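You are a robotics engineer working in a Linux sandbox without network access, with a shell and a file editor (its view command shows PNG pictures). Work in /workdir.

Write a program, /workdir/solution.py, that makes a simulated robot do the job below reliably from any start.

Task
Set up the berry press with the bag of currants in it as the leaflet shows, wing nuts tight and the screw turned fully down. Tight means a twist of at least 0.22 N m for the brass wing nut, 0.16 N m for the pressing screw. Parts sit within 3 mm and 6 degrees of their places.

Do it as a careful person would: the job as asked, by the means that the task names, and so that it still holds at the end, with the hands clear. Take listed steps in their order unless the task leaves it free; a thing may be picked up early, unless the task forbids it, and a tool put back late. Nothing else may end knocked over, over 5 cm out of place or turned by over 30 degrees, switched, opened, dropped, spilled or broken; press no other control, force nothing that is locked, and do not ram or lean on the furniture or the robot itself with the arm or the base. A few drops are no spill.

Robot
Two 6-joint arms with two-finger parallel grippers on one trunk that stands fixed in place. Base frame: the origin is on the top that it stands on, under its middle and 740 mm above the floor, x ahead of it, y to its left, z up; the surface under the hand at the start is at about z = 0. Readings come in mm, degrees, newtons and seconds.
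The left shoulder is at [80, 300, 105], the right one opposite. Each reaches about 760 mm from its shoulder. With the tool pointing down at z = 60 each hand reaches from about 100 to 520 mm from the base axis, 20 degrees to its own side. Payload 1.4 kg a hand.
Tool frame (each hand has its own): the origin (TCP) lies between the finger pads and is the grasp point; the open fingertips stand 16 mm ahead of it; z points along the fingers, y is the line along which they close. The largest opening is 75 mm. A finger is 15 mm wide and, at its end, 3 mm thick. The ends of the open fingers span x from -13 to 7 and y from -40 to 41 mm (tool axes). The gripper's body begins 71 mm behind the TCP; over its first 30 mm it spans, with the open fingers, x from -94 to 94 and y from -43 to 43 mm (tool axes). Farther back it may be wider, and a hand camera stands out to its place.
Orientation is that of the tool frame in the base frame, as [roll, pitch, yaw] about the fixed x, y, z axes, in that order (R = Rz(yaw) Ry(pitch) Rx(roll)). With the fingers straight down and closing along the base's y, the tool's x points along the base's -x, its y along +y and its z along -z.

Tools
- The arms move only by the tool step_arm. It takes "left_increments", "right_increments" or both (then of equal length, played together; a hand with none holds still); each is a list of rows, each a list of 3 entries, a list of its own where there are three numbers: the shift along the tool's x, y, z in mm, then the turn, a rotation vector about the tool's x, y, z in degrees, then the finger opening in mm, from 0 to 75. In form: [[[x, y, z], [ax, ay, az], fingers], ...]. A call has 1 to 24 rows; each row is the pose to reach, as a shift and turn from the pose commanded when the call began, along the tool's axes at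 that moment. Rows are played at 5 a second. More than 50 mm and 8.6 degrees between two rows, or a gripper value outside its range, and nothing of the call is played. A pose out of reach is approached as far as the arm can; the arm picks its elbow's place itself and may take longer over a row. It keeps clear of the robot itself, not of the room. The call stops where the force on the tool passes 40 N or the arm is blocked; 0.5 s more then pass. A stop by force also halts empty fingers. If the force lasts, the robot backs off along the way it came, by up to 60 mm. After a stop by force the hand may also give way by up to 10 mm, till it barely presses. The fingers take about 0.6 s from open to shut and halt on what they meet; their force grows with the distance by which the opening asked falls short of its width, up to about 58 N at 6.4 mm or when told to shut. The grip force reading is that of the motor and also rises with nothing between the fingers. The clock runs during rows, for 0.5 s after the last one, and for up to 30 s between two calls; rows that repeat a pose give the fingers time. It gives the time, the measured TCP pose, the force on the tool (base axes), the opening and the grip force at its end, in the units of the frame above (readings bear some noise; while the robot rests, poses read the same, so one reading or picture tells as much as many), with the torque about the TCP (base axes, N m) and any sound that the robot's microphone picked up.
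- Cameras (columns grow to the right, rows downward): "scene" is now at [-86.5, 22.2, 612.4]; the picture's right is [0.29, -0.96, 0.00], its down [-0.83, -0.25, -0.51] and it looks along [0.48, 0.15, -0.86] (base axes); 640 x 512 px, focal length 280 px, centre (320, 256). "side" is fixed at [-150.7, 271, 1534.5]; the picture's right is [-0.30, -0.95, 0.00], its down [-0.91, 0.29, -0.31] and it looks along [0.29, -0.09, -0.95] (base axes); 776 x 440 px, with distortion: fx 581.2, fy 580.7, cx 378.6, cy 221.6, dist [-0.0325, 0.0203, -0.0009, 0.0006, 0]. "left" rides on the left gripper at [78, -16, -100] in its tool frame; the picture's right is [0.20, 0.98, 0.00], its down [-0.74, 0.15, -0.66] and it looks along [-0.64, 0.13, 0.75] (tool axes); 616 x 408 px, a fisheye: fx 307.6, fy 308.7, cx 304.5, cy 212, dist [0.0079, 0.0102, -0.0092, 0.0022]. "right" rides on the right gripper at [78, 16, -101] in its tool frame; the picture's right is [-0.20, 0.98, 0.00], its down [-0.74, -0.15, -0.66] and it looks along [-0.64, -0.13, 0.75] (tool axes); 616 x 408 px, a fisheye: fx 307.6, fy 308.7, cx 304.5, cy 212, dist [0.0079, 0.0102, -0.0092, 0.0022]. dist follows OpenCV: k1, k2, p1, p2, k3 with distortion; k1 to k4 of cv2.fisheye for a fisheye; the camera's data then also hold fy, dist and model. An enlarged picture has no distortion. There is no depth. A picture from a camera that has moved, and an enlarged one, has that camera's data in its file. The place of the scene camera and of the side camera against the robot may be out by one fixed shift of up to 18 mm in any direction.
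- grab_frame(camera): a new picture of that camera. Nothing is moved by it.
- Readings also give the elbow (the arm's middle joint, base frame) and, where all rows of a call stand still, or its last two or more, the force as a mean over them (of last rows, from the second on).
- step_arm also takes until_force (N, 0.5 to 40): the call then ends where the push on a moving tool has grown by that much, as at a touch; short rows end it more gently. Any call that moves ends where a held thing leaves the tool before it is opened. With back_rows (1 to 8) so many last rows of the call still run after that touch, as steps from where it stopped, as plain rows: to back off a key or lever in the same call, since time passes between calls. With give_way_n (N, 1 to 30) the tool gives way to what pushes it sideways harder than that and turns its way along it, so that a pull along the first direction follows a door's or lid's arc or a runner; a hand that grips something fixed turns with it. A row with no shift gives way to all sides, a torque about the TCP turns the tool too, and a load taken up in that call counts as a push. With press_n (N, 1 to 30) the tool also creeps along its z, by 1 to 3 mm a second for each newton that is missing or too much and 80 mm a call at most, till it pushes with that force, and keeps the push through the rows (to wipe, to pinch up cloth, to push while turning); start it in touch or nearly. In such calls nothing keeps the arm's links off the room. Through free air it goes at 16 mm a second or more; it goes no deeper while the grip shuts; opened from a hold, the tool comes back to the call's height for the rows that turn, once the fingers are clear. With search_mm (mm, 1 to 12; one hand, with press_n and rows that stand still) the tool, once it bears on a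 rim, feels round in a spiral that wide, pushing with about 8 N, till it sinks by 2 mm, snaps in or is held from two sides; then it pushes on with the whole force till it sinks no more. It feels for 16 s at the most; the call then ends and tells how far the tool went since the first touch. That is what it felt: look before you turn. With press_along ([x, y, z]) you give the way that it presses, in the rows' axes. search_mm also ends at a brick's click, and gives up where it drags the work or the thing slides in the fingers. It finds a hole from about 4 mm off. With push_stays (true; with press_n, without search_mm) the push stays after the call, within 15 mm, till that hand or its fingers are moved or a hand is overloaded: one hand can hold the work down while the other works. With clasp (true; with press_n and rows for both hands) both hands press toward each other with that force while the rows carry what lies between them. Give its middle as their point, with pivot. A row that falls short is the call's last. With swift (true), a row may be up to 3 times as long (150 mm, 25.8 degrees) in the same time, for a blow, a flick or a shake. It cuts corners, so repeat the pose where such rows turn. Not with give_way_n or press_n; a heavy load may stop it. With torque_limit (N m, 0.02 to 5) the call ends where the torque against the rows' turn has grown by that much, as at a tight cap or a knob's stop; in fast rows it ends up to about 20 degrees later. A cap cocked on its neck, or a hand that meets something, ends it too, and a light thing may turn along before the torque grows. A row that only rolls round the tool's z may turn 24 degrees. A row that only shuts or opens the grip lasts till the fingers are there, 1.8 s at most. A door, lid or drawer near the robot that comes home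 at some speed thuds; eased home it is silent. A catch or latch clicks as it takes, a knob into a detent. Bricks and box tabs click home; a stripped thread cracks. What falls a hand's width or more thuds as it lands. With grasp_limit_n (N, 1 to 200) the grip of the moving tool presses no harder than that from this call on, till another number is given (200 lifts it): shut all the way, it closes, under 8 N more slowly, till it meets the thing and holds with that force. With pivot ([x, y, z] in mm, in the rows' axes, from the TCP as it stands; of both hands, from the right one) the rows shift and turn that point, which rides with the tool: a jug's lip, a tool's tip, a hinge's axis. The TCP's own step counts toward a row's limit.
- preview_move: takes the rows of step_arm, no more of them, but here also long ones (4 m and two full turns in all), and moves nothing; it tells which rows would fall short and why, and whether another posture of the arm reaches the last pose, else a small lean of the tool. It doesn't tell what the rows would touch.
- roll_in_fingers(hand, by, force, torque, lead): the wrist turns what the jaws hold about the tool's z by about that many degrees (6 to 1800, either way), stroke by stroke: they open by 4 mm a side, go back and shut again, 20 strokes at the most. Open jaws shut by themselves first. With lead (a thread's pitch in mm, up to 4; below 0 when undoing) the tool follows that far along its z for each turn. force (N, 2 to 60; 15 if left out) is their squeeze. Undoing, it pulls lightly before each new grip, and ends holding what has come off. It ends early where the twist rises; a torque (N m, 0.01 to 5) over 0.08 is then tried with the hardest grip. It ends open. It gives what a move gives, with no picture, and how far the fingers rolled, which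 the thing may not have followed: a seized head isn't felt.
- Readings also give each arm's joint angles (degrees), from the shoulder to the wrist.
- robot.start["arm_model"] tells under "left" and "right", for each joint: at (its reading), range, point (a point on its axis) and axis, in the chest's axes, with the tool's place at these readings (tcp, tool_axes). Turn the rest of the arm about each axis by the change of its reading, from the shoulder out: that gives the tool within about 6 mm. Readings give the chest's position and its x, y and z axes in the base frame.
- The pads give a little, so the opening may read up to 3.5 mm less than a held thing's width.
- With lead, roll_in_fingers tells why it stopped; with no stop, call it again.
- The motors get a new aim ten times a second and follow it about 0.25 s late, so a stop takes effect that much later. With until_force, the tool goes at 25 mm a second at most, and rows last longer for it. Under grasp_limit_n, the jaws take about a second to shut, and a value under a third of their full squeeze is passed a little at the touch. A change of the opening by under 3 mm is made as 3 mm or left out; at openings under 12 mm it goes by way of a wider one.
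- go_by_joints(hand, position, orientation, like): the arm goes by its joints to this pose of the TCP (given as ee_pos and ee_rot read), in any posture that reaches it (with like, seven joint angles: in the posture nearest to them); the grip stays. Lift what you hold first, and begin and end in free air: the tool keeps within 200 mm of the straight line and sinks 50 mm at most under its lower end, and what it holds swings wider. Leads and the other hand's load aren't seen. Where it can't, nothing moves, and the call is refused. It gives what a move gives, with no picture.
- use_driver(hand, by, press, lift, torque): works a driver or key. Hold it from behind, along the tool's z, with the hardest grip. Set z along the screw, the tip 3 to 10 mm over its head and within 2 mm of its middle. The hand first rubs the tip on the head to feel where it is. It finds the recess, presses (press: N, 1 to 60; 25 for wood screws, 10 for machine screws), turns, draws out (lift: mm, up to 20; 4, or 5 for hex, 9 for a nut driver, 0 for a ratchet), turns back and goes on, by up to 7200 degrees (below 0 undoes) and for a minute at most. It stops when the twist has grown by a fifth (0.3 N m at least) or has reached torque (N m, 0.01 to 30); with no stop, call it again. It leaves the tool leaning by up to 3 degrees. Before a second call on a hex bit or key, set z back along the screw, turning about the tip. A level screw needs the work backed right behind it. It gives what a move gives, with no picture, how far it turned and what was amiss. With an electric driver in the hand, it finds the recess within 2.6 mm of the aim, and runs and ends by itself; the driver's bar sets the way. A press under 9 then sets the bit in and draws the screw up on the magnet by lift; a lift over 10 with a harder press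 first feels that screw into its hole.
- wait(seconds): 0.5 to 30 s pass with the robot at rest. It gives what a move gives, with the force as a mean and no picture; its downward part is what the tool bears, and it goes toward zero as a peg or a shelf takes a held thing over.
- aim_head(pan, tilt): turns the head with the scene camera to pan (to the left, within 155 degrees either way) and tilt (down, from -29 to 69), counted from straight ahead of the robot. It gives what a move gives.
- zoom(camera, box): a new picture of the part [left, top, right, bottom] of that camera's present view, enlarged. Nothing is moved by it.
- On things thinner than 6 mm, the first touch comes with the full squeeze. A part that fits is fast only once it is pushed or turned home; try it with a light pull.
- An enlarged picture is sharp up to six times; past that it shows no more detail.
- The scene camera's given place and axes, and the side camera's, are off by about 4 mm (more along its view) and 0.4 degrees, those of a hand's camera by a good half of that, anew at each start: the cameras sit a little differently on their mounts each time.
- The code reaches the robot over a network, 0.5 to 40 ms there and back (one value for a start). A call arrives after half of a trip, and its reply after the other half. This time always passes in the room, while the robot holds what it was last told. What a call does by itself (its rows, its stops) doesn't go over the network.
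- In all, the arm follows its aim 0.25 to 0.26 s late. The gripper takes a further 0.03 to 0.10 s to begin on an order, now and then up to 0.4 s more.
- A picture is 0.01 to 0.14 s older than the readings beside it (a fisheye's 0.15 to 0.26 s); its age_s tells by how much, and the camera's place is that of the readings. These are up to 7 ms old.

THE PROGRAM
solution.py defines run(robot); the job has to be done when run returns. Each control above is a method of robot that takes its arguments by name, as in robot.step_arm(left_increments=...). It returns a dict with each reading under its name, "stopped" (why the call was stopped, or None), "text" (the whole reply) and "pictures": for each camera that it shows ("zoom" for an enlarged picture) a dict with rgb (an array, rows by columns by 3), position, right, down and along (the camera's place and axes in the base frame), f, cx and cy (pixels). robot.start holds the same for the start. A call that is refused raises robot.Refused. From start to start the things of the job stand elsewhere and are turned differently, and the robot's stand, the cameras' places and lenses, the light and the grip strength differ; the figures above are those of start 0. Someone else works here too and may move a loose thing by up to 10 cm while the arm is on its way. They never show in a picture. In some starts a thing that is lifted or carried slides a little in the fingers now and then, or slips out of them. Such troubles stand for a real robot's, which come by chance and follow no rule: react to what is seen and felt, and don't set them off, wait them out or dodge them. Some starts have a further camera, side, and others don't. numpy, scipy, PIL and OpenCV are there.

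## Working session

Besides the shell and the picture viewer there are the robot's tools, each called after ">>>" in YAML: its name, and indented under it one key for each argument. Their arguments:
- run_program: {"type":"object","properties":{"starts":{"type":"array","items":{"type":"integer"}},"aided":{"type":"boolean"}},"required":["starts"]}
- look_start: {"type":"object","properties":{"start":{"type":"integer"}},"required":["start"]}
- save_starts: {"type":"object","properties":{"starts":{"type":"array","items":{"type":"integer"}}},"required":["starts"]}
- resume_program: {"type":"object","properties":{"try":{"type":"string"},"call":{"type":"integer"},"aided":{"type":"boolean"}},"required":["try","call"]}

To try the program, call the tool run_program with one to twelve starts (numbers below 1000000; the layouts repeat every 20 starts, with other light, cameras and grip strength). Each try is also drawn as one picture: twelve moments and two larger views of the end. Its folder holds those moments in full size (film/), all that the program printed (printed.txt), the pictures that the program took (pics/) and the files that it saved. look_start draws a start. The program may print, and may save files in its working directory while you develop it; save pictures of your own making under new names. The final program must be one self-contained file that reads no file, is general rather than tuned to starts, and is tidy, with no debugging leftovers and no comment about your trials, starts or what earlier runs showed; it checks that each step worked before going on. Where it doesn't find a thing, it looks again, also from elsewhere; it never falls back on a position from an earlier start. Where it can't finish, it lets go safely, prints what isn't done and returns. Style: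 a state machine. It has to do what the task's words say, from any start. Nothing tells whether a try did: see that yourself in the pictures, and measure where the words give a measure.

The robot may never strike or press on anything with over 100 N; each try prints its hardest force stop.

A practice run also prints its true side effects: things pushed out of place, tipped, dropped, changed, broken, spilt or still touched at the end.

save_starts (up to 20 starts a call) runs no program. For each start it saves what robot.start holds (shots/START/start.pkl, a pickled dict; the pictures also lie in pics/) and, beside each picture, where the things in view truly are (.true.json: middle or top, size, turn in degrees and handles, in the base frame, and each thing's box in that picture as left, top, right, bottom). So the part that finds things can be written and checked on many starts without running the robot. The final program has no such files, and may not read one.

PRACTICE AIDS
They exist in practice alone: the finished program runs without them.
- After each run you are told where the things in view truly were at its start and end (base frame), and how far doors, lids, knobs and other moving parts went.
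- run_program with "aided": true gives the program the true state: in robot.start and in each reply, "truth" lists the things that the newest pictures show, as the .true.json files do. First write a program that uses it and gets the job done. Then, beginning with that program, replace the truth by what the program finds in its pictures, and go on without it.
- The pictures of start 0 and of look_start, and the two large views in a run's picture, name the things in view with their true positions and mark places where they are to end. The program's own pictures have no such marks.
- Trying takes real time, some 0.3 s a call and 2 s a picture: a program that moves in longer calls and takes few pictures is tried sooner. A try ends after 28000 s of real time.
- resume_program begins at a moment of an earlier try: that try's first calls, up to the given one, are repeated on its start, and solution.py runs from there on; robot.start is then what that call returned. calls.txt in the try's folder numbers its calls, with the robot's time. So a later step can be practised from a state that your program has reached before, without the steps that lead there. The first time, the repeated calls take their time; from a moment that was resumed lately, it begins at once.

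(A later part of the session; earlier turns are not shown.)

```bash
cd /workdir/dev && cat src/c_vision.py src/d_belief.py
```

```text
# ---------------------------------------------------------------------------------- pictures

EDGE_BINS = 8
EDGE_CONTRAST = 0.05


def edge_maps(image, spread):
    """For each direction of an edge's normal, how clearly such an edge lies near each pixel."""
    gx, gy = (cv2.Sobel(image, cv2.CV_32F, *order, scale=0.25) for order in ((1, 0), (0, 1)))
    xx, yy, xy = (cv2.transform(a * b, np.ones((1, 3))) for a, b in ((gx, gx), (gy, gy), (gx, gy)))
    power, angle = cv2.magnitude(xx - yy, 2 * xy), cv2.phase(xx - yy, 2 * xy)
    strength = power / (power + EDGE_CONTRAST ** 2)
    disc = cv2.getStructuringElement(cv2.MORPH_ELLIPSE, (2 * spread + 1,) * 2)
    maps = np.stack([cv2.GaussianBlur(cv2.dilate(
        strength * np.maximum(np.cos(angle - np.float32(2 * np.pi * k / EDGE_BINS)), 0) ** 2, disc), (0, 0), 0.6 * spread)
        for k in range(EDGE_BINS)])
    return maps - 0.5 * maps.mean(0)


def edge_bin(normals):
    return np.round(np.arctan2(normals[..., 1], normals[..., 0]) * EDGE_BINS / np.pi).astype(int) % EDGE_BINS


class Picture:
    """A camera's picture. Points and poses given to it are in the camera's axes."""

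    def __init__(self, camera, data):
        self.camera, self.rgb = camera, data["rgb"]
        self.size = np.array(self.rgb.shape[1::-1])
        self.focal = np.array([data["f"], data.get("fy", data["f"])])
        self.centre = np.array([data["cx"], data["cy"]]) - 0.5
        self.fisheye = data["dist"] if data.get("model") == "fisheye" else None
        u, _, v = np.linalg.svd(np.array([data["right"], data["down"], data["along"]]).T)
        self.stated = shift(*data["position"])
        self.stated[:3, :3] = u @ v

    @cached_property
    def image(self):
        return cv2.GaussianBlur(np.sqrt(self.rgb.astype(np.float32) / 255), (0, 0), 0.7)

    @cached_property
    def edges(self):
        return edge_maps(self.image, 2)

    def project(self, points):
        if self.fisheye is None:
            return points[..., :2] / np.maximum(points[..., 2:], 1e-3) * self.focal + self.centre
        off_axis = norm(points[..., :2]) + 1e-9
        angle = np.arctan2(off_axis, points[..., 2])
        bent = angle * np.polyval([*self.fisheye[::-1], 1], np.minimum(angle ** 2, 2.5))
        return points[..., :2] * (bent / off_axis)[..., None] * self.focal + self.centre

    def shows(self, pixels, border=5):
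        return ((pixels > border) & (pixels < self.size - 1 - border)).all(-1)

    def motion(self, pose, points):
        """How far each point of a body moves in the picture with each number of the body's twist."""
        steps = apply(pose @ twist(np.eye(6) * 0.01), points)
        return np.moveaxis(self.project(steps) - self.project(apply(pose, points)), 0, -1) / 0.01

    def crossings(self, pixels, normals, reach):
        """Along each normal, the offsets of the edges that cross it and how clear they are."""
        offsets = np.arange(-reach - 2, reach + 3.0)
        profile = 0
        for aside in (-1.5, 0, 1.5):
            line = (pixels + aside * normals[:, ::-1] * (1, -1))[:, None] + normals[:, None] * offsets[:, None]
            profile = profile + cv2.remap(self.image, line.astype(np.float32), None, cv2.INTER_LINEAR,
                                          borderMode=cv2.BORDER_REPLICATE) / 3
        slope = norm(profile[:, 2:] - profile[:, :-2])
        before, at, after = slope[:, :-2], slope[:, 1:-1], slope[:, 2:]
        peak = (at > before) & (at >= after)
        return (offsets[2:-2] + peak * 0.5 * (before - after) / np.minimum(before - 2 * at + after, -1e-9),
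                peak * at ** 2 / (at ** 2 + EDGE_CONTRAST ** 2))


def hidden(points, bodies):
    """Which points the bodies, pairs of a shape and its pose, hide from an eye at the origin."""
    result = np.zeros(len(points), bool)
    ranges = norm(points)
    rays = (points / ranges[:, None]).astype(np.float32)
    for shape, pose in bodies:
        near = np.flatnonzero(~result & (norm(np.cross(rays, apply(pose, [shape.centre]))) < shape.radius))
        if not len(near):
            continue
        corners, normals = apply(pose, shape.corners), shape.normals @ pose[:3, :3].T
        heights = (corners[shape.faces[:, 0]] * normals).sum(1)
        facing = np.flatnonzero(heights < 0)
        a, b, c = corners[shape.faces[facing]].swapaxes(0, 1)
        ray, face = np.nonzero(np.logical_and.reduce(
            [rays[near] @ np.cross(u, v).T.astype(np.float32) <= 0 for u, v in ((a, b), (b, c), (c, a))]))
        ray, face = near[ray], facing[face]
        slant = np.minimum((rays[ray] * normals[face]).sum(1), -1e-9)
        behind = ranges[ray] - heights[face] / slant
        result[ray[(behind > 0.4) & (behind * -slant > 0.05)]] = True
    return result


def behind_balls(points, centres, radii):
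    ranges = norm(points)[:, None]
    along = points @ centres.T / ranges
    return ((norm(centres) ** 2 - along ** 2 < radii ** 2) & (along > 0) & (along < ranges)).any(1)


def outline(shape, pose, spacing):
    """Points of a body's creases and contours that an eye at the origin sees, and their tangents."""
    eye = inv(pose)[:3, 3]
    facing = ((eye - shape.corners[shape.faces[:, 0]]) * shape.normals).sum(1) > 0
    first, second = facing[shape.edges[:, 2]], facing[shape.edges[:, 3]]
    start, end = shape.corners[shape.edges[(first != second) | (first & (shape.edges[:, 4] > 0)), :2]].swapaxes(0, 1)
    rays = (start + end) / 2 - eye
    lengths = norm(np.cross(end - start, rays)) / norm(rays) + 1e-9
    total = np.r_[0, np.cumsum(lengths)]
    marks = np.arange(spacing / 2, total[-1], spacing)
    edge = np.searchsorted(total, marks) - 1
    tangents = (end - start)[edge]
    points = start[edge] + tangents * ((marks - total[edge]) / lengths[edge])[:, None]
    seen = ~hidden(apply(pose, points), [(shape, pose)])
    return points[seen], (tangents / norm(tangents)[:, None])[seen]


@dataclass
class Match:
    """A body's pose in a picture, the information on its twist, and the share of its edges that were found."""
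    pose: np.ndarray
    information: np.ndarray
    quality: float
    points: int


class Fit:
    """Fits a shape to a picture, near an expected pose with a given covariance of its twist."""

    def __init__(self, picture, shape, pose, covariance, covered):
        self.picture, self.shape, self.pose, self.covered = picture, shape, pose, covered
        self.covariance = covariance + 1e-6 * np.eye(6)
        distance = norm(apply(pose, [shape.centre]))[0]
        self.spacing = max(2.5 * distance / picture.focal[0], shape.radius / 45)

    def trace(self, pose):
        """The visible edge points, their pixels and their normals in the picture."""
        points, tangents = outline(self.shape, pose, self.spacing)
        seen = apply(pose, points)
        pixels = self.picture.project(seen)
        keep = self.picture.shows(pixels) & (seen[:, 2] > 15)
        keep[keep] = ~self.covered(seen[keep])
        along = self.picture.project(apply(pose, (points + 0.05 * tangents)[keep])) - pixels[keep]
        return points[keep], pixels[keep], along[:, ::-1] * (-1, 1) / (norm(along)[:, None] + 1e-12)

    def guesses(self):
        """The best twists on a lattice over the ways in which the body's picture is uncertain."""
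        points, pixels, normals = self.trace(self.pose)
        if len(points) < 12:
            return []
        some = slice(None, None, len(points) // 150 + 1)
        points, pixels, normals = points[some], pixels[some], normals[some]
        root = np.linalg.cholesky(self.covariance)
        motion = self.picture.motion(self.pose, points) @ root
        _, spreads, modes = np.linalg.svd(np.einsum("ni,nij->nj", normals, motion) / np.sqrt(len(points)), False)
        if spreads[0] < 1:
            return [np.zeros(6)]
        step = 1.5
        while np.prod(2 * np.round(3.2 * spreads / step) + 1) > 30000:
            step *= 1.15
        counts = np.round(3.2 * spreads / step)
        lattice = np.stack(np.meshgrid(*[np.arange(-n, n + 1) * step / s for n, s in zip(counts, spreads + 1e-9)]), -1)
        lattice = lattice.reshape(-1, 6)
        lattice = lattice[norm(lattice) < 4]
        moved = (lattice @ modes).astype(np.float32) @ motion.reshape(-1, 6).T.astype(np.float32)
        moved = np.clip(moved.reshape(len(lattice), -1, 2) + (pixels + 0.5).astype(np.float32), 0, self.picture.size - 1)
        moved = moved.astype(np.int32)
        scores = self.picture.edges[edge_bin(normals), moved[..., 1], moved[..., 0]].mean(1) - 0.003 * norm(lattice) ** 2
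        found, least = [], scores.max() - 0.06
        while len(found) < 3 and scores.max() > least:
            best = lattice[scores.argmax()]
            found.append(root @ (best @ modes))
            scores[norm((lattice - best) * spreads) < 2.5 * step] = -1
        return found

    def refine(self, guess):
        prior = np.linalg.inv(self.covariance)
        for widths in ((3, 2), (1.4, 1), (0.8, 0.8)):
            pose = self.pose @ twist(guess)
            points, pixels, normals = self.trace(pose)
            if len(points) < 12:
                return None
            slopes = np.einsum("ni,nij->nj", normals, self.picture.motion(pose, points))
            offsets, clarity = self.picture.crossings(pixels, normals, int(3 * widths[0] + 2))
            change = np.zeros(6)
            for width in np.repeat(widths, 4):
                misses = offsets - (slopes @ change)[:, None]
                votes = clarity * np.exp(-0.5 * (misses / width) ** 2)
                weights = 1 / (votes.sum(1) + 0.15) / max(width, 1) ** 2
                information = slopes.T @ (slopes * (weights * votes.sum(1))[:, None])
                pull = slopes.T @ (weights * (votes * misses).sum(1))
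                change += np.linalg.solve(information + prior, pull - prior @ (guess + change))
            guess = untwist(inv(self.pose) @ pose @ twist(change))
        unbiased = np.linalg.solve(information + 0.05 * np.eye(6), prior @ guess)
        quality = (clarity * (abs(misses) < 1.2)).max(1).mean()
        return Match(self.pose @ twist(guess + unbiased), information, quality, len(points))

    def best(self):
        matches = filter(None, map(self.refine, self.guesses()))
        return max(matches, key=lambda match: match.quality, default=None)


COLOURS = ("green", "purple", "brass", "dark", "steel", "pale")


def colour_maps(rgb):
    """How much each pixel has of each colour, judged against the wood of the table."""
    red, green, blue = np.moveaxis(np.log(cv2.blur(rgb, (3, 3)) + np.float32(8)), -1, 0)
    tints = np.stack([green - red, blue - green, (red + green + blue) / 3])
    wood = (abs(tints[:2] + 0.3) < 0.2).all(0)
    if wood.any():
        wood &= tints[2] >= np.percentile(tints[2][wood], 40)
        tints -= np.median(tints[:, wood], 1)[:, None, None]
    greener, bluer, lighter = tints
    excess = (greener - 0.35, np.minimum(bluer - greener, bluer) - 0.14, -bluer - 0.33,
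              np.minimum(-lighter - 0.3, 0.22 - greener),
              np.minimum.reduce([-lighter - 0.1, greener + bluer - 0.08, 0.4 - greener]),
              np.minimum.reduce([greener - 0.12, bluer - 0.1, lighter + 0.4]))
    return np.clip(0.5 + 6 * np.stack(excess), 0, 1)


@cache
def template(kind, rest, bearing, height):
    """Edge points, their tangents and surface points of a thing at rest, seen from a direction."""
    shape, pose = kind.shape, centred(kind, rest)
    eye = turn(Z, bearing) @ turn(Y, -height) @ shift(600)
    points, tangents = outline(shape, inv(eye) @ pose, shape.radius / 15)
    surface = shape.cloud(shape.radius / 6)
    surface = surface[~hidden(apply(inv(eye) @ pose, surface), [(shape, inv(eye) @ pose)])]
    some, few = (np.linspace(0, len(rows) - 1, count).astype(int) for rows, count in ((points, 72), (surface, 24)))
    return np.vstack([apply(pose, points[some]), apply(pose, points[some] + tangents[some]), apply(pose, surface[few])])


def centred(kind, rest):
    """The pose of a thing that lies on the table with its middle over the origin."""
    middle = apply(kind.rests[rest], [kind.shape.centre])[0]
    return shift(-middle[0], -middle[1]) @ kind.rests[rest]


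class TopView:
    """A picture laid flat on the table, in which things are sought at every place and turn within a square."""
    PIXEL, LEVEL, CELL, STEP = 1.25, 15, 120, 4
    UNSEEN = 0.22

    def __init__(self, picture, eye, covered, centre, reach, margin):
        self.picture, self.eye, self.centre, self.reach = picture, eye[:3, 3], np.array(centre[:2]), reach
        self.corner = self.centre - reach - margin
        axis = np.arange(0, 2 * (reach + margin), self.PIXEL)
        points = apply(inv(eye) @ shift(*self.corner, self.LEVEL), np.stack(np.meshgrid(axis, axis, [0]), -1)[:, :, 0])
        pixels = picture.project(points).astype(np.float32)
        edges = edge_maps(cv2.remap(picture.image, pixels, None, cv2.INTER_LINEAR), 3)
        colours = [cv2.remap(layer, pixels, None, cv2.INTER_LINEAR) for layer in colour_maps(picture.rgb)]
        self.maps = np.concatenate([edges, colours]).astype(np.float32)
        self.maps[:, ~picture.shows(pixels, 3)] = self.UNSEEN
        self.rays = points[2::5, 2::5]
        self.hide(covered)

    def hide(self, covered):
        """Leave out what something else covers."""
        unseen = covered(self.rays.reshape(-1, 3)).reshape(self.rays.shape[:2]).astype(np.uint8)
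        unseen = cv2.resize(unseen, self.maps.shape[1:], interpolation=cv2.INTER_NEAREST)
        self.maps[:, cv2.dilate(unseen, np.ones((5, 5), np.uint8)) > 0] = self.UNSEEN

    def search(self, kind, rest):
        """Candidates for a thing, as pairs of a score and a pose."""
        count = int(np.ceil(2 * self.reach / self.CELL))
        offsets = (np.arange(count) + 0.5) * 2 * self.reach / count - self.reach
        found = []
        for offset in itertools.product(offsets, offsets):
            cell = self.centre + offset
            span = self.reach / count + kind.shape.radius
            low, high = (np.maximum((cell + side * span - self.corner) / self.PIXEL, 0).astype(int) for side in (-1, 1))
            colour = self.maps[EDGE_BINS + COLOURS.index(kind.colour or "dark"), low[1]:high[1], low[0]:high[0]]
            if (colour > 0.6).sum() * self.PIXEL ** 2 > 0.05 * kind.shape.radius ** 2:
                found += self.search_cell(kind, rest, cell, self.reach / count)
        return found

    def search_cell(self, kind, rest, cell, reach):
        period = kind.period if abs(kind.rests[rest][2, 2]) > 0.999 else 360
        yaws = np.linspace(0, period, int(period * min(kind.shape.radius, 100) / 400) + 1, endpoint=False)
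        eye = self.eye - (*cell, 0)
        bearing, height = np.degrees([np.arctan2(eye[1], eye[0]), np.arctan2(eye[2], norm(eye[:2]))])
        points = apply(turn(Z, yaws), [template(kind, rest, round((bearing - yaw) / 20) * 20 % 360,
                                                round(height / 14) * 14) for yaw in yaws])
        scale = (eye[2] - self.LEVEL) / np.maximum(eye[2] - points[..., 2:], 30)
        flat = eye[:2] + (points[..., :2] - eye[:2]) * scale
        layers = np.full(points.shape[:2], EDGE_BINS + COLOURS.index(kind.colour or "dark"))
        layers[:, 72:144] = edge_bin((flat[:, 72:144] - flat[:, :72])[..., ::-1] * (-1, 1))
        steps = np.arange(-reach, reach + self.STEP, self.STEP)
        size = self.maps.shape[1]
        index = ((flat + cell - self.corner)[:, 72:, :, None] + scale[:, 72:, :, None] * steps) / self.PIXEL + 0.5
        index = np.clip(index, 0, size - 1).astype(np.int32)
        rows = ((layers[:, 72:, None] * size + index[:, :, 1]) * size).astype(np.int32)
        scores = np.empty((len(yaws), len(steps), len(steps)))
        for k in range(len(yaws)):
            values = self.maps.take(rows[k, :, None, :] + index[k, :, 0, :, None])
            scores[k] = values[:72].mean(0) * (np.minimum(0.4 + values[72:].mean(0), 1) if kind.colour else 1)
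        found = []
        for _ in range(2):
            k, i, j = np.unravel_index(scores.argmax(), scores.shape)
            pose = shift(cell[0] + steps[i], cell[1] + steps[j]) @ turn(Z, yaws[k]) @ centred(kind, rest)
            found.append((scores[k, i, j], pose))
            scores[:, np.hypot(*np.ix_(steps - steps[i], steps - steps[j])) < 25] = -1
        return found


# ---------------------------------------------------------------------------------- the belief

ON_TOP = np.array([1, 1, 0, 0, 0, 1])
ARM_WANDER = np.array([0.9, 0.9, 0.9, 0.25, 0.25, 0.25])


@dataclass
class Place:
    """A thing's pose is its parent's, then the pivot, an uncertain twist about it, and the remainder."""
    parent: str
    pivot: np.ndarray
    remainder: np.ndarray


class Belief:
    """A Kalman filter over the errors of the arms and cameras and the places of the things.

    Methods that take a state also take a stack of states, which gives their derivatives.
    """

    def __init__(self):
        self.state, self.covariance = np.zeros(0), np.zeros((0, 0))
        self.slots, self.places, self.joints = {}, {}, {}
        self.define("head shift", [11, 11, 11])
        self.define("head mount", [3, 3, 5, 0.4, 0.4, 0.4])
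        for hand in SIDE:
            self.define(hand + " base", [4, 4, 4, 0.8, 0.8, 0.8], [0, 0, -3, 0, -0.8, 0])
            self.define(hand + " zeros", [1.5, 1.5, 1.5, 2.2, 2.2, 2.2])
            self.define(hand + " sag", [0, 0.06, 0.06, 0.3, 0.5, 0], [0, 0.1, 0.07, 0.4, 0.7, 0])
            self.define(hand + " wander", ARM_WANDER)
            self.define(hand + " mount", [1.8, 1.8, 3.5, 0.25, 0.25, 0.25])

    def define(self, key, sigmas, mean=0):
        if key not in self.slots:
            self.slots[key] = slice(len(self.state), len(self.state) + len(sigmas))
            self.state, self.covariance = np.pad(self.state, (0, len(sigmas))), np.pad(self.covariance, (0, len(sigmas)))
        slot = self.slots[key]
        self.state[slot] = mean
        self.covariance[slot] = self.covariance[:, slot] = 0
        self.loosen(key, sigmas)

    def loosen(self, key, sigmas):
        self.covariance[self.slots[key], self.slots[key]] += np.diag(np.square(sigmas))

    def value(self, key, state=None):
        return (self.state if state is None else state)[..., self.slots[key]]

    def moved(self, hand, joints):
        """Take an arm's new joint readings. What was known of its small errors fades as it moves."""
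        travel = norm(joints - self.joints.get(hand, joints))
        self.joints[hand] = joints
        if travel > 0.02:
            kept, slot = np.exp(-(travel + 1.5) / 30), self.slots[hand + " wander"]
            self.state[slot] *= kept
            self.covariance[slot] *= kept
            self.covariance[:, slot] *= kept
            self.loosen(hand + " wander", ARM_WANDER * np.sqrt(1 - kept ** 2))

    def base(self, hand, state=None):
        return shoulder(hand) @ shift(z=-105) @ twist(self.value(hand + " base", state)) @ shift(z=105)

    def joint_errors(self, hand, joints, state=None):
        return self.value(hand + " zeros", state) + self.value(hand + " sag", state) * gravity_torques(joints)

    def frames(self, hand, joints=None, state=None):
        """Where an arm's links and tool truly are at these joint readings."""
        joints = self.joints[hand] if joints is None else joints
        frames = links(self.base(hand, state), joints + self.joint_errors(hand, joints, state))
        return frames[:-1] + [frames[-1] @ twist(self.value(hand + " wander", state))]

    def joints_for(self, hand, tool):
        """The joint readings at which the tool truly is at a pose."""
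        true = solve(self.base(hand), tool @ inv(twist(self.value(hand + " wander"))))
        return true - self.joint_errors(hand, true - self.joint_errors(hand, true))

    def pose(self, name, state=None):
        """The pose of a hand's tool or of a thing, in the base frame."""
        if name == "table":
            return HERE
        if name in SIDE:
            return self.frames(name, state=state)[-1]
        place = self.places[name]
        return self.pose(place.parent, state) @ place.pivot @ twist(self.value(name, state)) @ place.remainder

    def relative(self, name, other):
        return inv(self.pose(other)) @ self.pose(name)

    def middle(self, name):
        return apply(self.pose(name), [kind_of(name).shape.centre])[0]

    @property
    def missing(self):
        return [name for name in THINGS if name not in self.places]

    def held_by(self, hand):
        return next((name for name, place in self.places.items() if place.parent == hand), None)

    def eye(self, picture, state=None):
        """The true pose of the camera that has just taken this picture."""
        camera = picture.camera
        if camera == "scene":
            error = shift(*np.moveaxis(self.value("head shift", state), -1, 0))
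            return error @ picture.stated @ twist(self.value("head mount", state))
        mount = inv(links(shoulder(camera), self.joints[camera])[-1]) @ picture.stated
        return self.pose(camera, state) @ mount @ twist(self.value(camera + " mount", state))

    def linearise(self, function):
        """A pose that depends on the state, and the derivative of its twist."""
        pose = function(self.state)
        varied = function(self.state + 1e-3 * np.eye(len(self.state)))
        return pose, untwist(inv(pose) @ varied).T / 1e-3

    def put(self, name, parent, pose, sigmas, about=None):
        """Start afresh with a thing at a pose on its parent, uncertain about a pivot in the parent's axes."""
        pivot = shift(*apply(pose, [kind_of(name).shape.centre])[0]) if about is None else about
        self.places[name] = Place(parent, pivot, inv(pivot) @ pose)
        self.define(name, sigmas)

    def hand_on(self, name, parent, pose, kept, sigmas, about=None):
        """Give a thing a new parent. The twist from this pose on it is kept in part, and else settles to zero."""
        pivot = shift(*pose[:3, 3]) if about is None else about
        place = Place(parent, pivot, inv(pivot) @ pose)

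        def offset(state):
            return untwist(inv(self.pose(parent, state) @ pivot) @ self.pose(name, state) @ inv(place.remainder)) * kept

        mean, slot = offset(self.state), self.slots[name]
        change = np.eye(len(self.state))
        change[slot] = (offset(self.state + 1e-3 * change) - mean).T / 1e-3
        self.state[slot], self.covariance = mean, change @ self.covariance @ change.T
        self.places[name] = place
        self.loosen(name, sigmas)

    def observe(self, slopes, miss, noise):
        gain = np.linalg.solve(slopes @ self.covariance @ slopes.T + noise, slopes @ self.covariance).T
        self.state = self.state + gain @ miss
        self.covariance = self.covariance - gain @ slopes @ self.covariance
        self.covariance = (self.covariance + self.covariance.T) / 2
```

```bash
cd /workdir/dev && cat src/e_planner.py
```

```text
# ---------------------------------------------------------------------------------- planning

WIDE_OPEN = 75
TRAVEL_CLEARANCE = 12
TALLEST_PART = 92
LEANS = (-24, -12, 0, 8, 16, 24, 32, 40, 48, 56)


class Trouble(Exception):
    """Something did not go as it should."""


def park_joints(hand):
    return np.array([125 * SIDE[hand], 20, 75, 45, 0, 0.0])


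@dataclass(frozen=True, eq=False)
class Grasp:
    """A way to hold a thing. The frame lies in the thing where the pads meet it, with y the closing line."""
    frame: np.ndarray
    lean: float
    width: float
    opening: float
    cost: float = 0
    round: bool = False
    rise: float = 1

    @cached_property
    def tool(self):
        """The tool's pose in the thing's axes. However it leans, the fingertips end in the frame's xy plane."""
        angle = np.radians(self.lean)
        lowest = 2.5 * np.cos(angle) + (10 * np.sin(angle) if angle > 0 else -7 * np.sin(angle))
        return self.frame @ shift(z=lowest) @ turn(Y, -self.lean) @ DOWN @ shift(1, 0, 2.5 - FINGERTIP)


@cache
def grasps_of(kind):
    """The grasps of a kind of thing, but for those that its symmetry adds."""
    def family(frame, width, spare, cost=0, leans=LEANS, **more):
        return [Grasp(frame, lean, width, min(width + 2 * spare, WIDE_OPEN), cost + (lean / 32) ** 2, **more)
                for lean in leans]

    across, both_ways = turn(Z, 90), turn(Z, [90, -90])
    if kind == "grid":
        grasps = family(shift(z=4) @ across, 10.6, 7)
        for way in both_ways:
            grasps += family(shift(23, 0, 7) @ way, 56.7, 7, 0.6) + family(shift(37.5, 0, 7) @ way, 27.7, 7, 0.8)
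        return grasps
    if kind == "half":
        return [grasp for stave in (-2.5, -1.5, -0.5, 0.5, 1.5, 2.5) for way in both_ways for grasp in
                family(turn(Z, 22.26 * stave) @ shift(56.2, 0, 79.5) @ way, 6.4, 8, 0.15 * stave ** 2)]
    if kind == "pin":
        return family(shift(z=70), 14.8, 7, round=True)
    if kind == "bag":
        return family(shift(z=58), 17, 10, round=True)
    if kind == "disc":
        return family(shift(z=11), 37, 8, round=True)
    if kind == "yoke":
        return [grasp for skew in (-28, -14, 0, 14, 28) for grasp in
                family(shift(z=3) @ turn(Z, 90 + skew), 33.8, 9, (skew / 28) ** 2, round=True)]
    if kind == "nut":
        grasps = [grasp for skew in (-24, 0, 24) for grasp in
                  family(shift(z=2) @ turn(Z, skew), 21, 9, (skew / 24) ** 2, round=True)]
        return grasps + family(shift(z=6) @ across, 43, 7, 1.5)
    beside = across @ turn(Y, -90) @ shift(z=-4)
    return (family(shift(z=71), 23.8, 8, round=True)
            + family(shift(z=31) @ beside, 13.4, 8, 0.5, (-24, -18, -12, 0), round=True, rise=0)
            + family(shift(z=43) @ beside @ turn(Z, 180), 13.4, 8, 0.5, (40, 32, 24, 16, 0), round=True, rise=0))


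def symmetries(kind):
    return turn(Z, np.arange(0, 360, kind.period or 15))


class Room:
    """What one arm has to keep clear of: the things, the mast, the table, itself and the other arm, parked."""
    FAR = 25

    def __init__(self, belief, hand, without=(), above_all=False):
        self.belief, self.hand = belief, hand
        self.floor = TALLEST_PART if belief.missing and above_all else -2
        clouds = [MAST.cloud(8)]
        for name in belief.places:
            if name not in without and belief.places[name].parent not in SIDE:
                shape = kind_of(name).shape
                clouds.append(apply(belief.pose(name), shape.cloud(3 if shape.radius < 170 else 8)))
        other, = set(SIDE) - {hand}
        centres, radii = balls_at(other, WIDE_OPEN, belief.frames(other, park_joints(other)))
        around = ball(1, HERE)[0][::4]
        clouds.append((centres[:, None] + radii[:, None, None] * around)[radii > 9].reshape(-1, 3))
        self.tree = cKDTree(np.vstack(clouds), balanced_tree=False, compact_nodes=False)

    def clearance(self, joints, gap, load=None):
        """The room that is left at each row of joints, beyond a margin that grows from fingertip to elbow."""
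        frames = self.belief.frames(self.hand, joints)
        centres, radii = balls_at(self.hand, gap, frames)
        radii = radii + np.minimum(0.25 * radii, 6)
        if load is not None:
            centres = np.concatenate([centres, apply(frames[-1], load)], 1)
            radii = np.r_[radii, np.full(len(load), 3)]
        room = centres[..., 2] - radii - self.floor
        room[:, :10] = self.FAR
        for group in (radii < 8, (radii >= 8) & (radii < 30), radii >= 30):
            distance = self.tree.query(centres[:, group], distance_upper_bound=radii[group].max() + self.FAR)[0]
            room[:, group] = np.minimum(room[:, group], distance - radii[group])
        column, wrist = slice(0, 8), slice(17, None, 2)
        own = norm(centres[:, column, None] - centres[:, None, wrist]) - radii[column, None] - radii[wrist]
        return np.minimum(np.minimum(room[:, 3:].min(1), own.min((1, 2))), self.FAR)

    def along(self, paths, counts, gap, load):
        """The least clearance on each path, tested so many times on each of its legs."""
        joints = np.concatenate([np.linspace(paths[:, k], paths[:, k + 1], count + 1, axis=1)[:, 1:]
                                 for k, count in enumerate(counts)], 1)
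        return self.clearance(joints.reshape(-1, 6), gap, load).reshape(len(paths), -1).min(1)

    def escape(self, joints, gap, load):
        """Waypoints that lead up out of a tight place, and the clearance at the last."""
        random = np.random.default_rng(0)
        path, room = [joints], self.clearance(joints[None], gap, load)[0]
        while room < 1.5 * TRAVEL_CLEARANCE and len(path) < 9:
            tool = self.belief.frames(self.hand, path[-1])[-1]
            middle = shift(*(tool[:3, 3] if load is None else apply(tool, load).mean(0)))
            steps = random.normal(size=(90, 6)) * (8, 8, 5, 5, 5, 5) * random.uniform(0, 1, (90, 1)) + (0, 0, 22, 0, 0, 0)
            ends = self.belief.joints_for(self.hand, middle @ twist(steps) @ inv(middle) @ tool)
            ends = ends[joint_room(ends) > min(joint_room(path[-1]), 4)]
            if not len(ends):
                break
            rooms = self.clearance(ends, gap, load)
            best = np.argsort(-rooms - 0.4 * np.minimum(joint_room(ends), 20) + 0.15 * norm(ends - path[-1]))[:20]
            legs = np.stack([np.tile(path[-1], (len(best), 1)), ends[best]], 1)
            best = best[self.along(legs, [6], gap, load) > min(room - 0.7, 5)]
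            if not len(best):
                break
            path.append(ends[best[0]])
            room = rooms[best[0]]
        return path, room

    def route(self, goal, gap, load=None):
        """A way from where the arm is to the goal, as waypoints that lead out, across and in. Else None."""
        out, first = self.escape(self.belief.joints[self.hand], gap, load)
        back, last = self.escape(goal, gap, load)
        start, end, needed = out[-1], back[-1], min(first - 1, last - 1, TRAVEL_CLEARANCE)
        random = np.random.default_rng(0)
        count = 900
        shares = np.stack([random.uniform(-0.3, 0.4, count), random.uniform(0.6, 1.3, count)], 1).clip(0, 1)
        size = random.uniform(0, 1, (count, 1, 1))
        detours = random.normal((0, -18, 0, -8, 0, 0), (9, 12, 16, 18, 6, 6), (count, 2, 6)) * size * 1.6
        detours[0] = 0
        vias = np.clip(start + shares[..., None] * (end - start) + detours, LOWEST + (8, 50, 35, 4, 8, 3), HIGHEST - 3)
        paths = np.concatenate([np.tile(start, (count, 1, 1)), vias, np.tile(end, (count, 1, 1))], 1)
        tips = links(HERE, paths)[-1][..., :3, 3]
        paths = paths[np.argsort((norm(np.diff(paths, axis=1)) + 0.15 * norm(np.diff(tips, axis=1))).sum(1))]
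        for batch in np.split(paths, np.r_[1, 20:count:40]):
            for path in batch[self.along(batch, (3, 5, 3), gap, load) >= needed]:
                if self.along(path[None], (norm(np.diff(path, axis=0)) / 1.2).astype(int) + 1, gap, load)[0] >= needed:
                    return out[1:], list(path[1:]), back[-2::-1]
        return None


def joint_cost(joints):
    """How awkward a run of postures is; infinite where one is out of reach."""
    room = joint_room(joints).min(-1)
    strain = np.nan_to_num((joints[..., 4] / 70) ** 2 + (joints[..., 5] / 140) ** 2).mean(-1)
    return np.where(room > 3, strain + np.maximum(1 - room / 14, 0) ** 2 * 3, np.inf)


def back_off(tool, distance, rise=1):
    """The tool drawn back along its fingers, and as much upward as the rise says."""
    way = np.multiply.outer(rise, (0, 0, 1)) - tool[..., :3, 2]
    return shift(*np.moveaxis(way / norm(way)[..., None] * distance, -1, 0)) @ tool


HOVER = 40


def stances(belief, hand, tracks, grasps, room=None):
    """The cost of holding a thing along each track, a run of its poses ending at rest, with each grasp."""
    tools = tracks[:, None] @ np.array([grasp.tool for grasp in grasps])[None, :, None]
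    rest, rises = tools[:, :, -1:], [[grasp.rise] for grasp in grasps]
    joints = belief.joints_for(hand, np.concatenate(
        [tools, back_off(rest, HOVER / 2, rises), back_off(rest, HOVER, rises)], 2))
    costs = joint_cost(joints)
    costs[rest[:, :, 0, 2, 2] > -0.15] = np.inf
    if room is None:
        return costs
    checked = np.full(costs.shape, np.inf)
    for column, grasp in enumerate(grasps):
        rows = np.argsort(costs[:, column])[:10]
        rows = rows[np.isfinite(costs[rows, column])]
        if len(rows):
            held, empty = joints[rows, column, :-3], joints[rows, column, -3:]
            clearance = np.minimum(room.clearance(held.reshape(-1, 6), grasp.width).reshape(len(rows), -1).min(1),
                                   room.clearance(empty.reshape(-1, 6), grasp.opening).reshape(len(rows), -1).min(1))
            checked[rows, column] = np.where(clearance > 0, costs[rows, column] + 3 / (1 + clearance), np.inf)
    return checked


@dataclass
class Move:
    """One carrying of a thing: the turn that names its pose for the grasp, and the pose in which it ends."""
    hand: str
    grasp: Grasp
    symmetry: np.ndarray
    seat: np.ndarray
    lift: float
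    cost: float
    final: bool = True


def raised(poses, heights):
    """Tracks that come straight down on to each of the poses."""
    return shift(z=heights) @ poses[:, None]


def plan_move(belief, name, tracks, in_place, banned):
    """The best next move of a thing toward one of the tracks: straight there, or to a place to regrasp it."""
    kind, grasps = kind_of(name), grasps_of(name.split()[0])
    lift = 0 if in_place else 45 if belief.places[name].parent == "holder" else 25
    own = np.array([grasp.cost for grasp in grasps])
    turns = symmetries(kind)
    rooms = {hand: Room(belief, hand, [name]) for hand in SIDE}
    if in_place:
        turns = inv(belief.pose(name)) @ shift(*belief.pose(name)[:3, 3] - tracks[0, -1, :3, 3]) @ tracks[:, -1]
        turns = symmetries(kind)[[abs(wrap(yaw_of(symmetries(kind)) - yaw)).argmin() for yaw in yaw_of(turns)]]
    starts = raised(belief.pose(name) @ turns, [lift, 0])
    picks = {hand: stances(belief, hand, starts, grasps, rooms[hand]) + own for hand in SIDE}
    for hand, grasp in banned:
        picks[hand][:, [other is grasp for other in grasps]] += 1.5

    def best(hand, tracks, places):
        totals = picks[hand].min(0) + places.min(0)
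        column = totals.argmin()
        row = picks[hand][:, column].argmin()
        return Move(hand, grasps[column], turns[row], tracks[row if in_place else places[:, column].argmin(), -1],
                    lift, totals[column])

    blind = np.array([3 * (name == "bag" and grasp.lean > 32) for grasp in grasps])
    places = {hand: stances(belief, hand, tracks, grasps, rooms[hand]) + blind for hand in SIDE}
    choice = min((best(hand, tracks, places[hand]) for hand in SIDE), key=lambda move: move.cost)
    if choice.cost > 5.5 and not in_place:
        rests = free_spots(belief, name)
        stops = np.array([raised(rest @ turns, [25, 0]) for rest in rests])
        rough = {hand: stances(belief, hand, stops.reshape(-1, 2, 4, 4), grasps).reshape(len(rests), len(turns), -1).min(1)
                 for hand in SIDE}
        first = np.min([rough[hand] + picks[hand].min(0) for hand in SIDE], (0, 2))
        second = np.min([rough[hand] + own + places[hand].min(0) for hand in SIDE], (0, 2))
        for stop in stops[np.argsort(first + second)[:8]]:
            there = {hand: stances(belief, hand, stop, grasps, rooms[hand]) for hand in SIDE}
            move = min((best(hand, stop, there[hand]) for hand in SIDE), key=lambda move: move.cost)
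            onward = min((there[hand].min(0) + own + places[hand].min(0)).min() for hand in SIDE)
            move.cost, move.final = 2.5 + 0.5 * move.cost + onward, False
            choice = min(choice, move, key=lambda move: move.cost)
    return choice if np.isfinite(choice.cost) else None


def plan_rest(belief, name, hand, grasp):
    """A move that sets the held thing down on the table, or None."""
    rests = (free_spots(belief, name)[:, None] @ symmetries(kind_of(name))).reshape(-1, 4, 4)
    costs = stances(belief, hand, raised(rests, [25, 0]), [grasp], Room(belief, hand))[:, 0]
    return Move(hand, grasp, HERE, rests[costs.argmin()], 25, costs.min(), False) if np.isfinite(costs.min()) else None


def free_spots(belief, name):
    """Poses in which a thing could be set down on a clear part of the table."""
    kind, press = kind_of(name), belief.pose("press")
    others = [apply(belief.pose(other), kind_of(other).shape.cloud(8))[:, :2] for other in belief.places if other != name]
    spots = np.array(list(itertools.product(range(120, 500, 50), range(-550, 551, 50))))
    spots = spots[abs(spots[:, 1] - press[1, 3]) < 500]
    clear = cKDTree(np.vstack(others + [MAST.cloud(8)[:, :2]])).query(spots)[0] > kind.shape.radius + 22
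    spots = spots[clear][np.argsort(norm(spots[clear] - (250, 0)))[:24]]
    yaws = turn(Z, np.arange(0, 360 if tilt_of(kind.rests[0]) else kind.period or 1, 30))
    return (shift(*spots.T)[:, None] @ yaws @ centred(kind, 0)).reshape(-1, 4, 4)


def viewpoints(belief, hand, point, distance, wrist):
    """Joints from which a hand's camera looks at a point, the nearest to these two wrist angles first."""
    grid = np.array(list(itertools.product(range(0, 360, 15), range(0, 71, 10), range(-120, 121, 20)))).T
    aim = camera_mount(hand) + distance * np.array([-0.5, 0, 0.866])
    tools = shift(*point) @ turn(Z, grid[0]) @ turn(Y, -grid[1]) @ DOWN @ turn(Z, grid[2]) @ shift(*-aim)
    steep = apply(tools, [camera_mount(hand)])[:, 0, 2] > point[2] + 0.7 * distance
    joints = belief.joints_for(hand, tools[steep])
    joints = joints[joint_room(joints) > 6]
    joints = joints[np.argsort(norm(joints[:, 4:] - wrist) + 0.2 * norm(joints - belief.joints[hand]))[:80]]
    return joints[Room(belief, hand, above_all=True).clearance(joints, WIDE_OPEN) >= Room.FAR] if len(joints) else joints


NUT_OPENING, ENTRY_HEIGHT = 54, 28
STIR_RADIUS, BAR_LEAD = 35, 18
MOST_STROKES, MOST_STIRS = 45, 70


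@dataclass
class Turning:
    """How a hand goes round a thread: its tool's pose at bearing zero, and the torques met while it ran freely.

    With a radius the tool keeps its orientation and circles; without, it swings from the first bearing to the last.
    """
    hand: str
    tool: np.ndarray
    radius: float = 0
    first: float = 0
    last: float = 0
    drags: list = field(default_factory=list)

    @property
    def drag(self):
        return np.clip(np.median(self.drags or [0.1]), 0.03, 0.2)

    def tools(self, centre, bearings, out=0):
        if self.radius:
            return centre @ turn(Z, bearings) @ shift(self.radius + out) @ turn(Z, -bearings) @ self.tool
        return centre @ turn(Z, bearings) @ self.tool

    def bearing(self, part, tool):
        frame = tool @ inv(self.tool)
        if self.radius:
            return np.degrees(np.arctan2(*(frame[:2, 3] - part[:2, 3])[::-1]))
        return self.last + wrap(yaw_of(frame) - self.last)


def heading(hand, pose):
    return np.degrees(np.arctan2(*(pose[:2, 3] - shoulder(hand)[:2, 3])[::-1]))


def plan_strokes(belief, name, travel):
    """The hand and lean that swing farthest round a nut, all the way down."""
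    centres = shift(*belief.pose(name)[:3, 3]) @ shift(z=[0, -travel])[:, None]
    options = []
    for hand in SIDE:
        room = Room(belief, hand, [name])
        bearings = heading(hand, centres[0, 0]) + np.arange(80, -81, -4)
        for lean in (24, 32, 40):
            turning = Turning(hand, Grasp(shift(z=4.5), lean, 0, 0).tool)
            joints = belief.joints_for(hand, turning.tools(centres, bearings))
            free = (joint_room(joints) > 5).all(0)
            if free.any():
                free[free] = (room.clearance(joints[:, free].reshape(-1, 6), NUT_OPENING).reshape(2, -1) > 0).all(0)
            for start, end in np.flatnonzero(np.diff(np.r_[0, free, 0])).reshape(-1, 2):
                options.append((min(4 * (end - start), 124) - lean / 2, start, end, bearings, turning))
    score, start, end, bearings, turning = max(options, key=lambda option: option[0], default=[0] * 5)
    if score < 60:
        raise Trouble("no hand can swing round the nut")
    turning.first, turning.last = bearings[start], bearings[end - 1]
    return turning


def plan_stirring(belief, name, travel):
    """The hand and orientation with which the fingertips best go round with the screw's bar, all the way down."""
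    centres = shift(*belief.pose(name)[:3, 3]) @ shift(z=[ENTRY_HEIGHT, -travel])[:, None]
    options = []
    for hand in SIDE:
        room = Room(belief, hand, [name])
        for aside, lean in itertools.product((0, -25, 25), (32, 40, 48)):
            tool = shift(z=BAR_HEIGHT - 11) @ turn(Z, heading(hand, centres[0, 0]) + aside) @ Grasp(HERE, lean, 0, 0).tool
            turning = Turning(hand, tool, STIR_RADIUS)
            joints = belief.joints_for(hand, turning.tools(centres, np.arange(0, 360, 30))).reshape(-1, 6)
            cost = joint_cost(joints) + (lean / 40) ** 2 + norm(centres[0, 0, :2, 3] - shoulder(hand)[:2, 3]) / 300
            if np.isfinite(cost) and room.clearance(joints, 0).min() > 3:
                options.append((cost, turning))
    if not options:
        raise Trouble("no hand can go round with the screw")
    return min(options, key=lambda option: option[0])[1]
```

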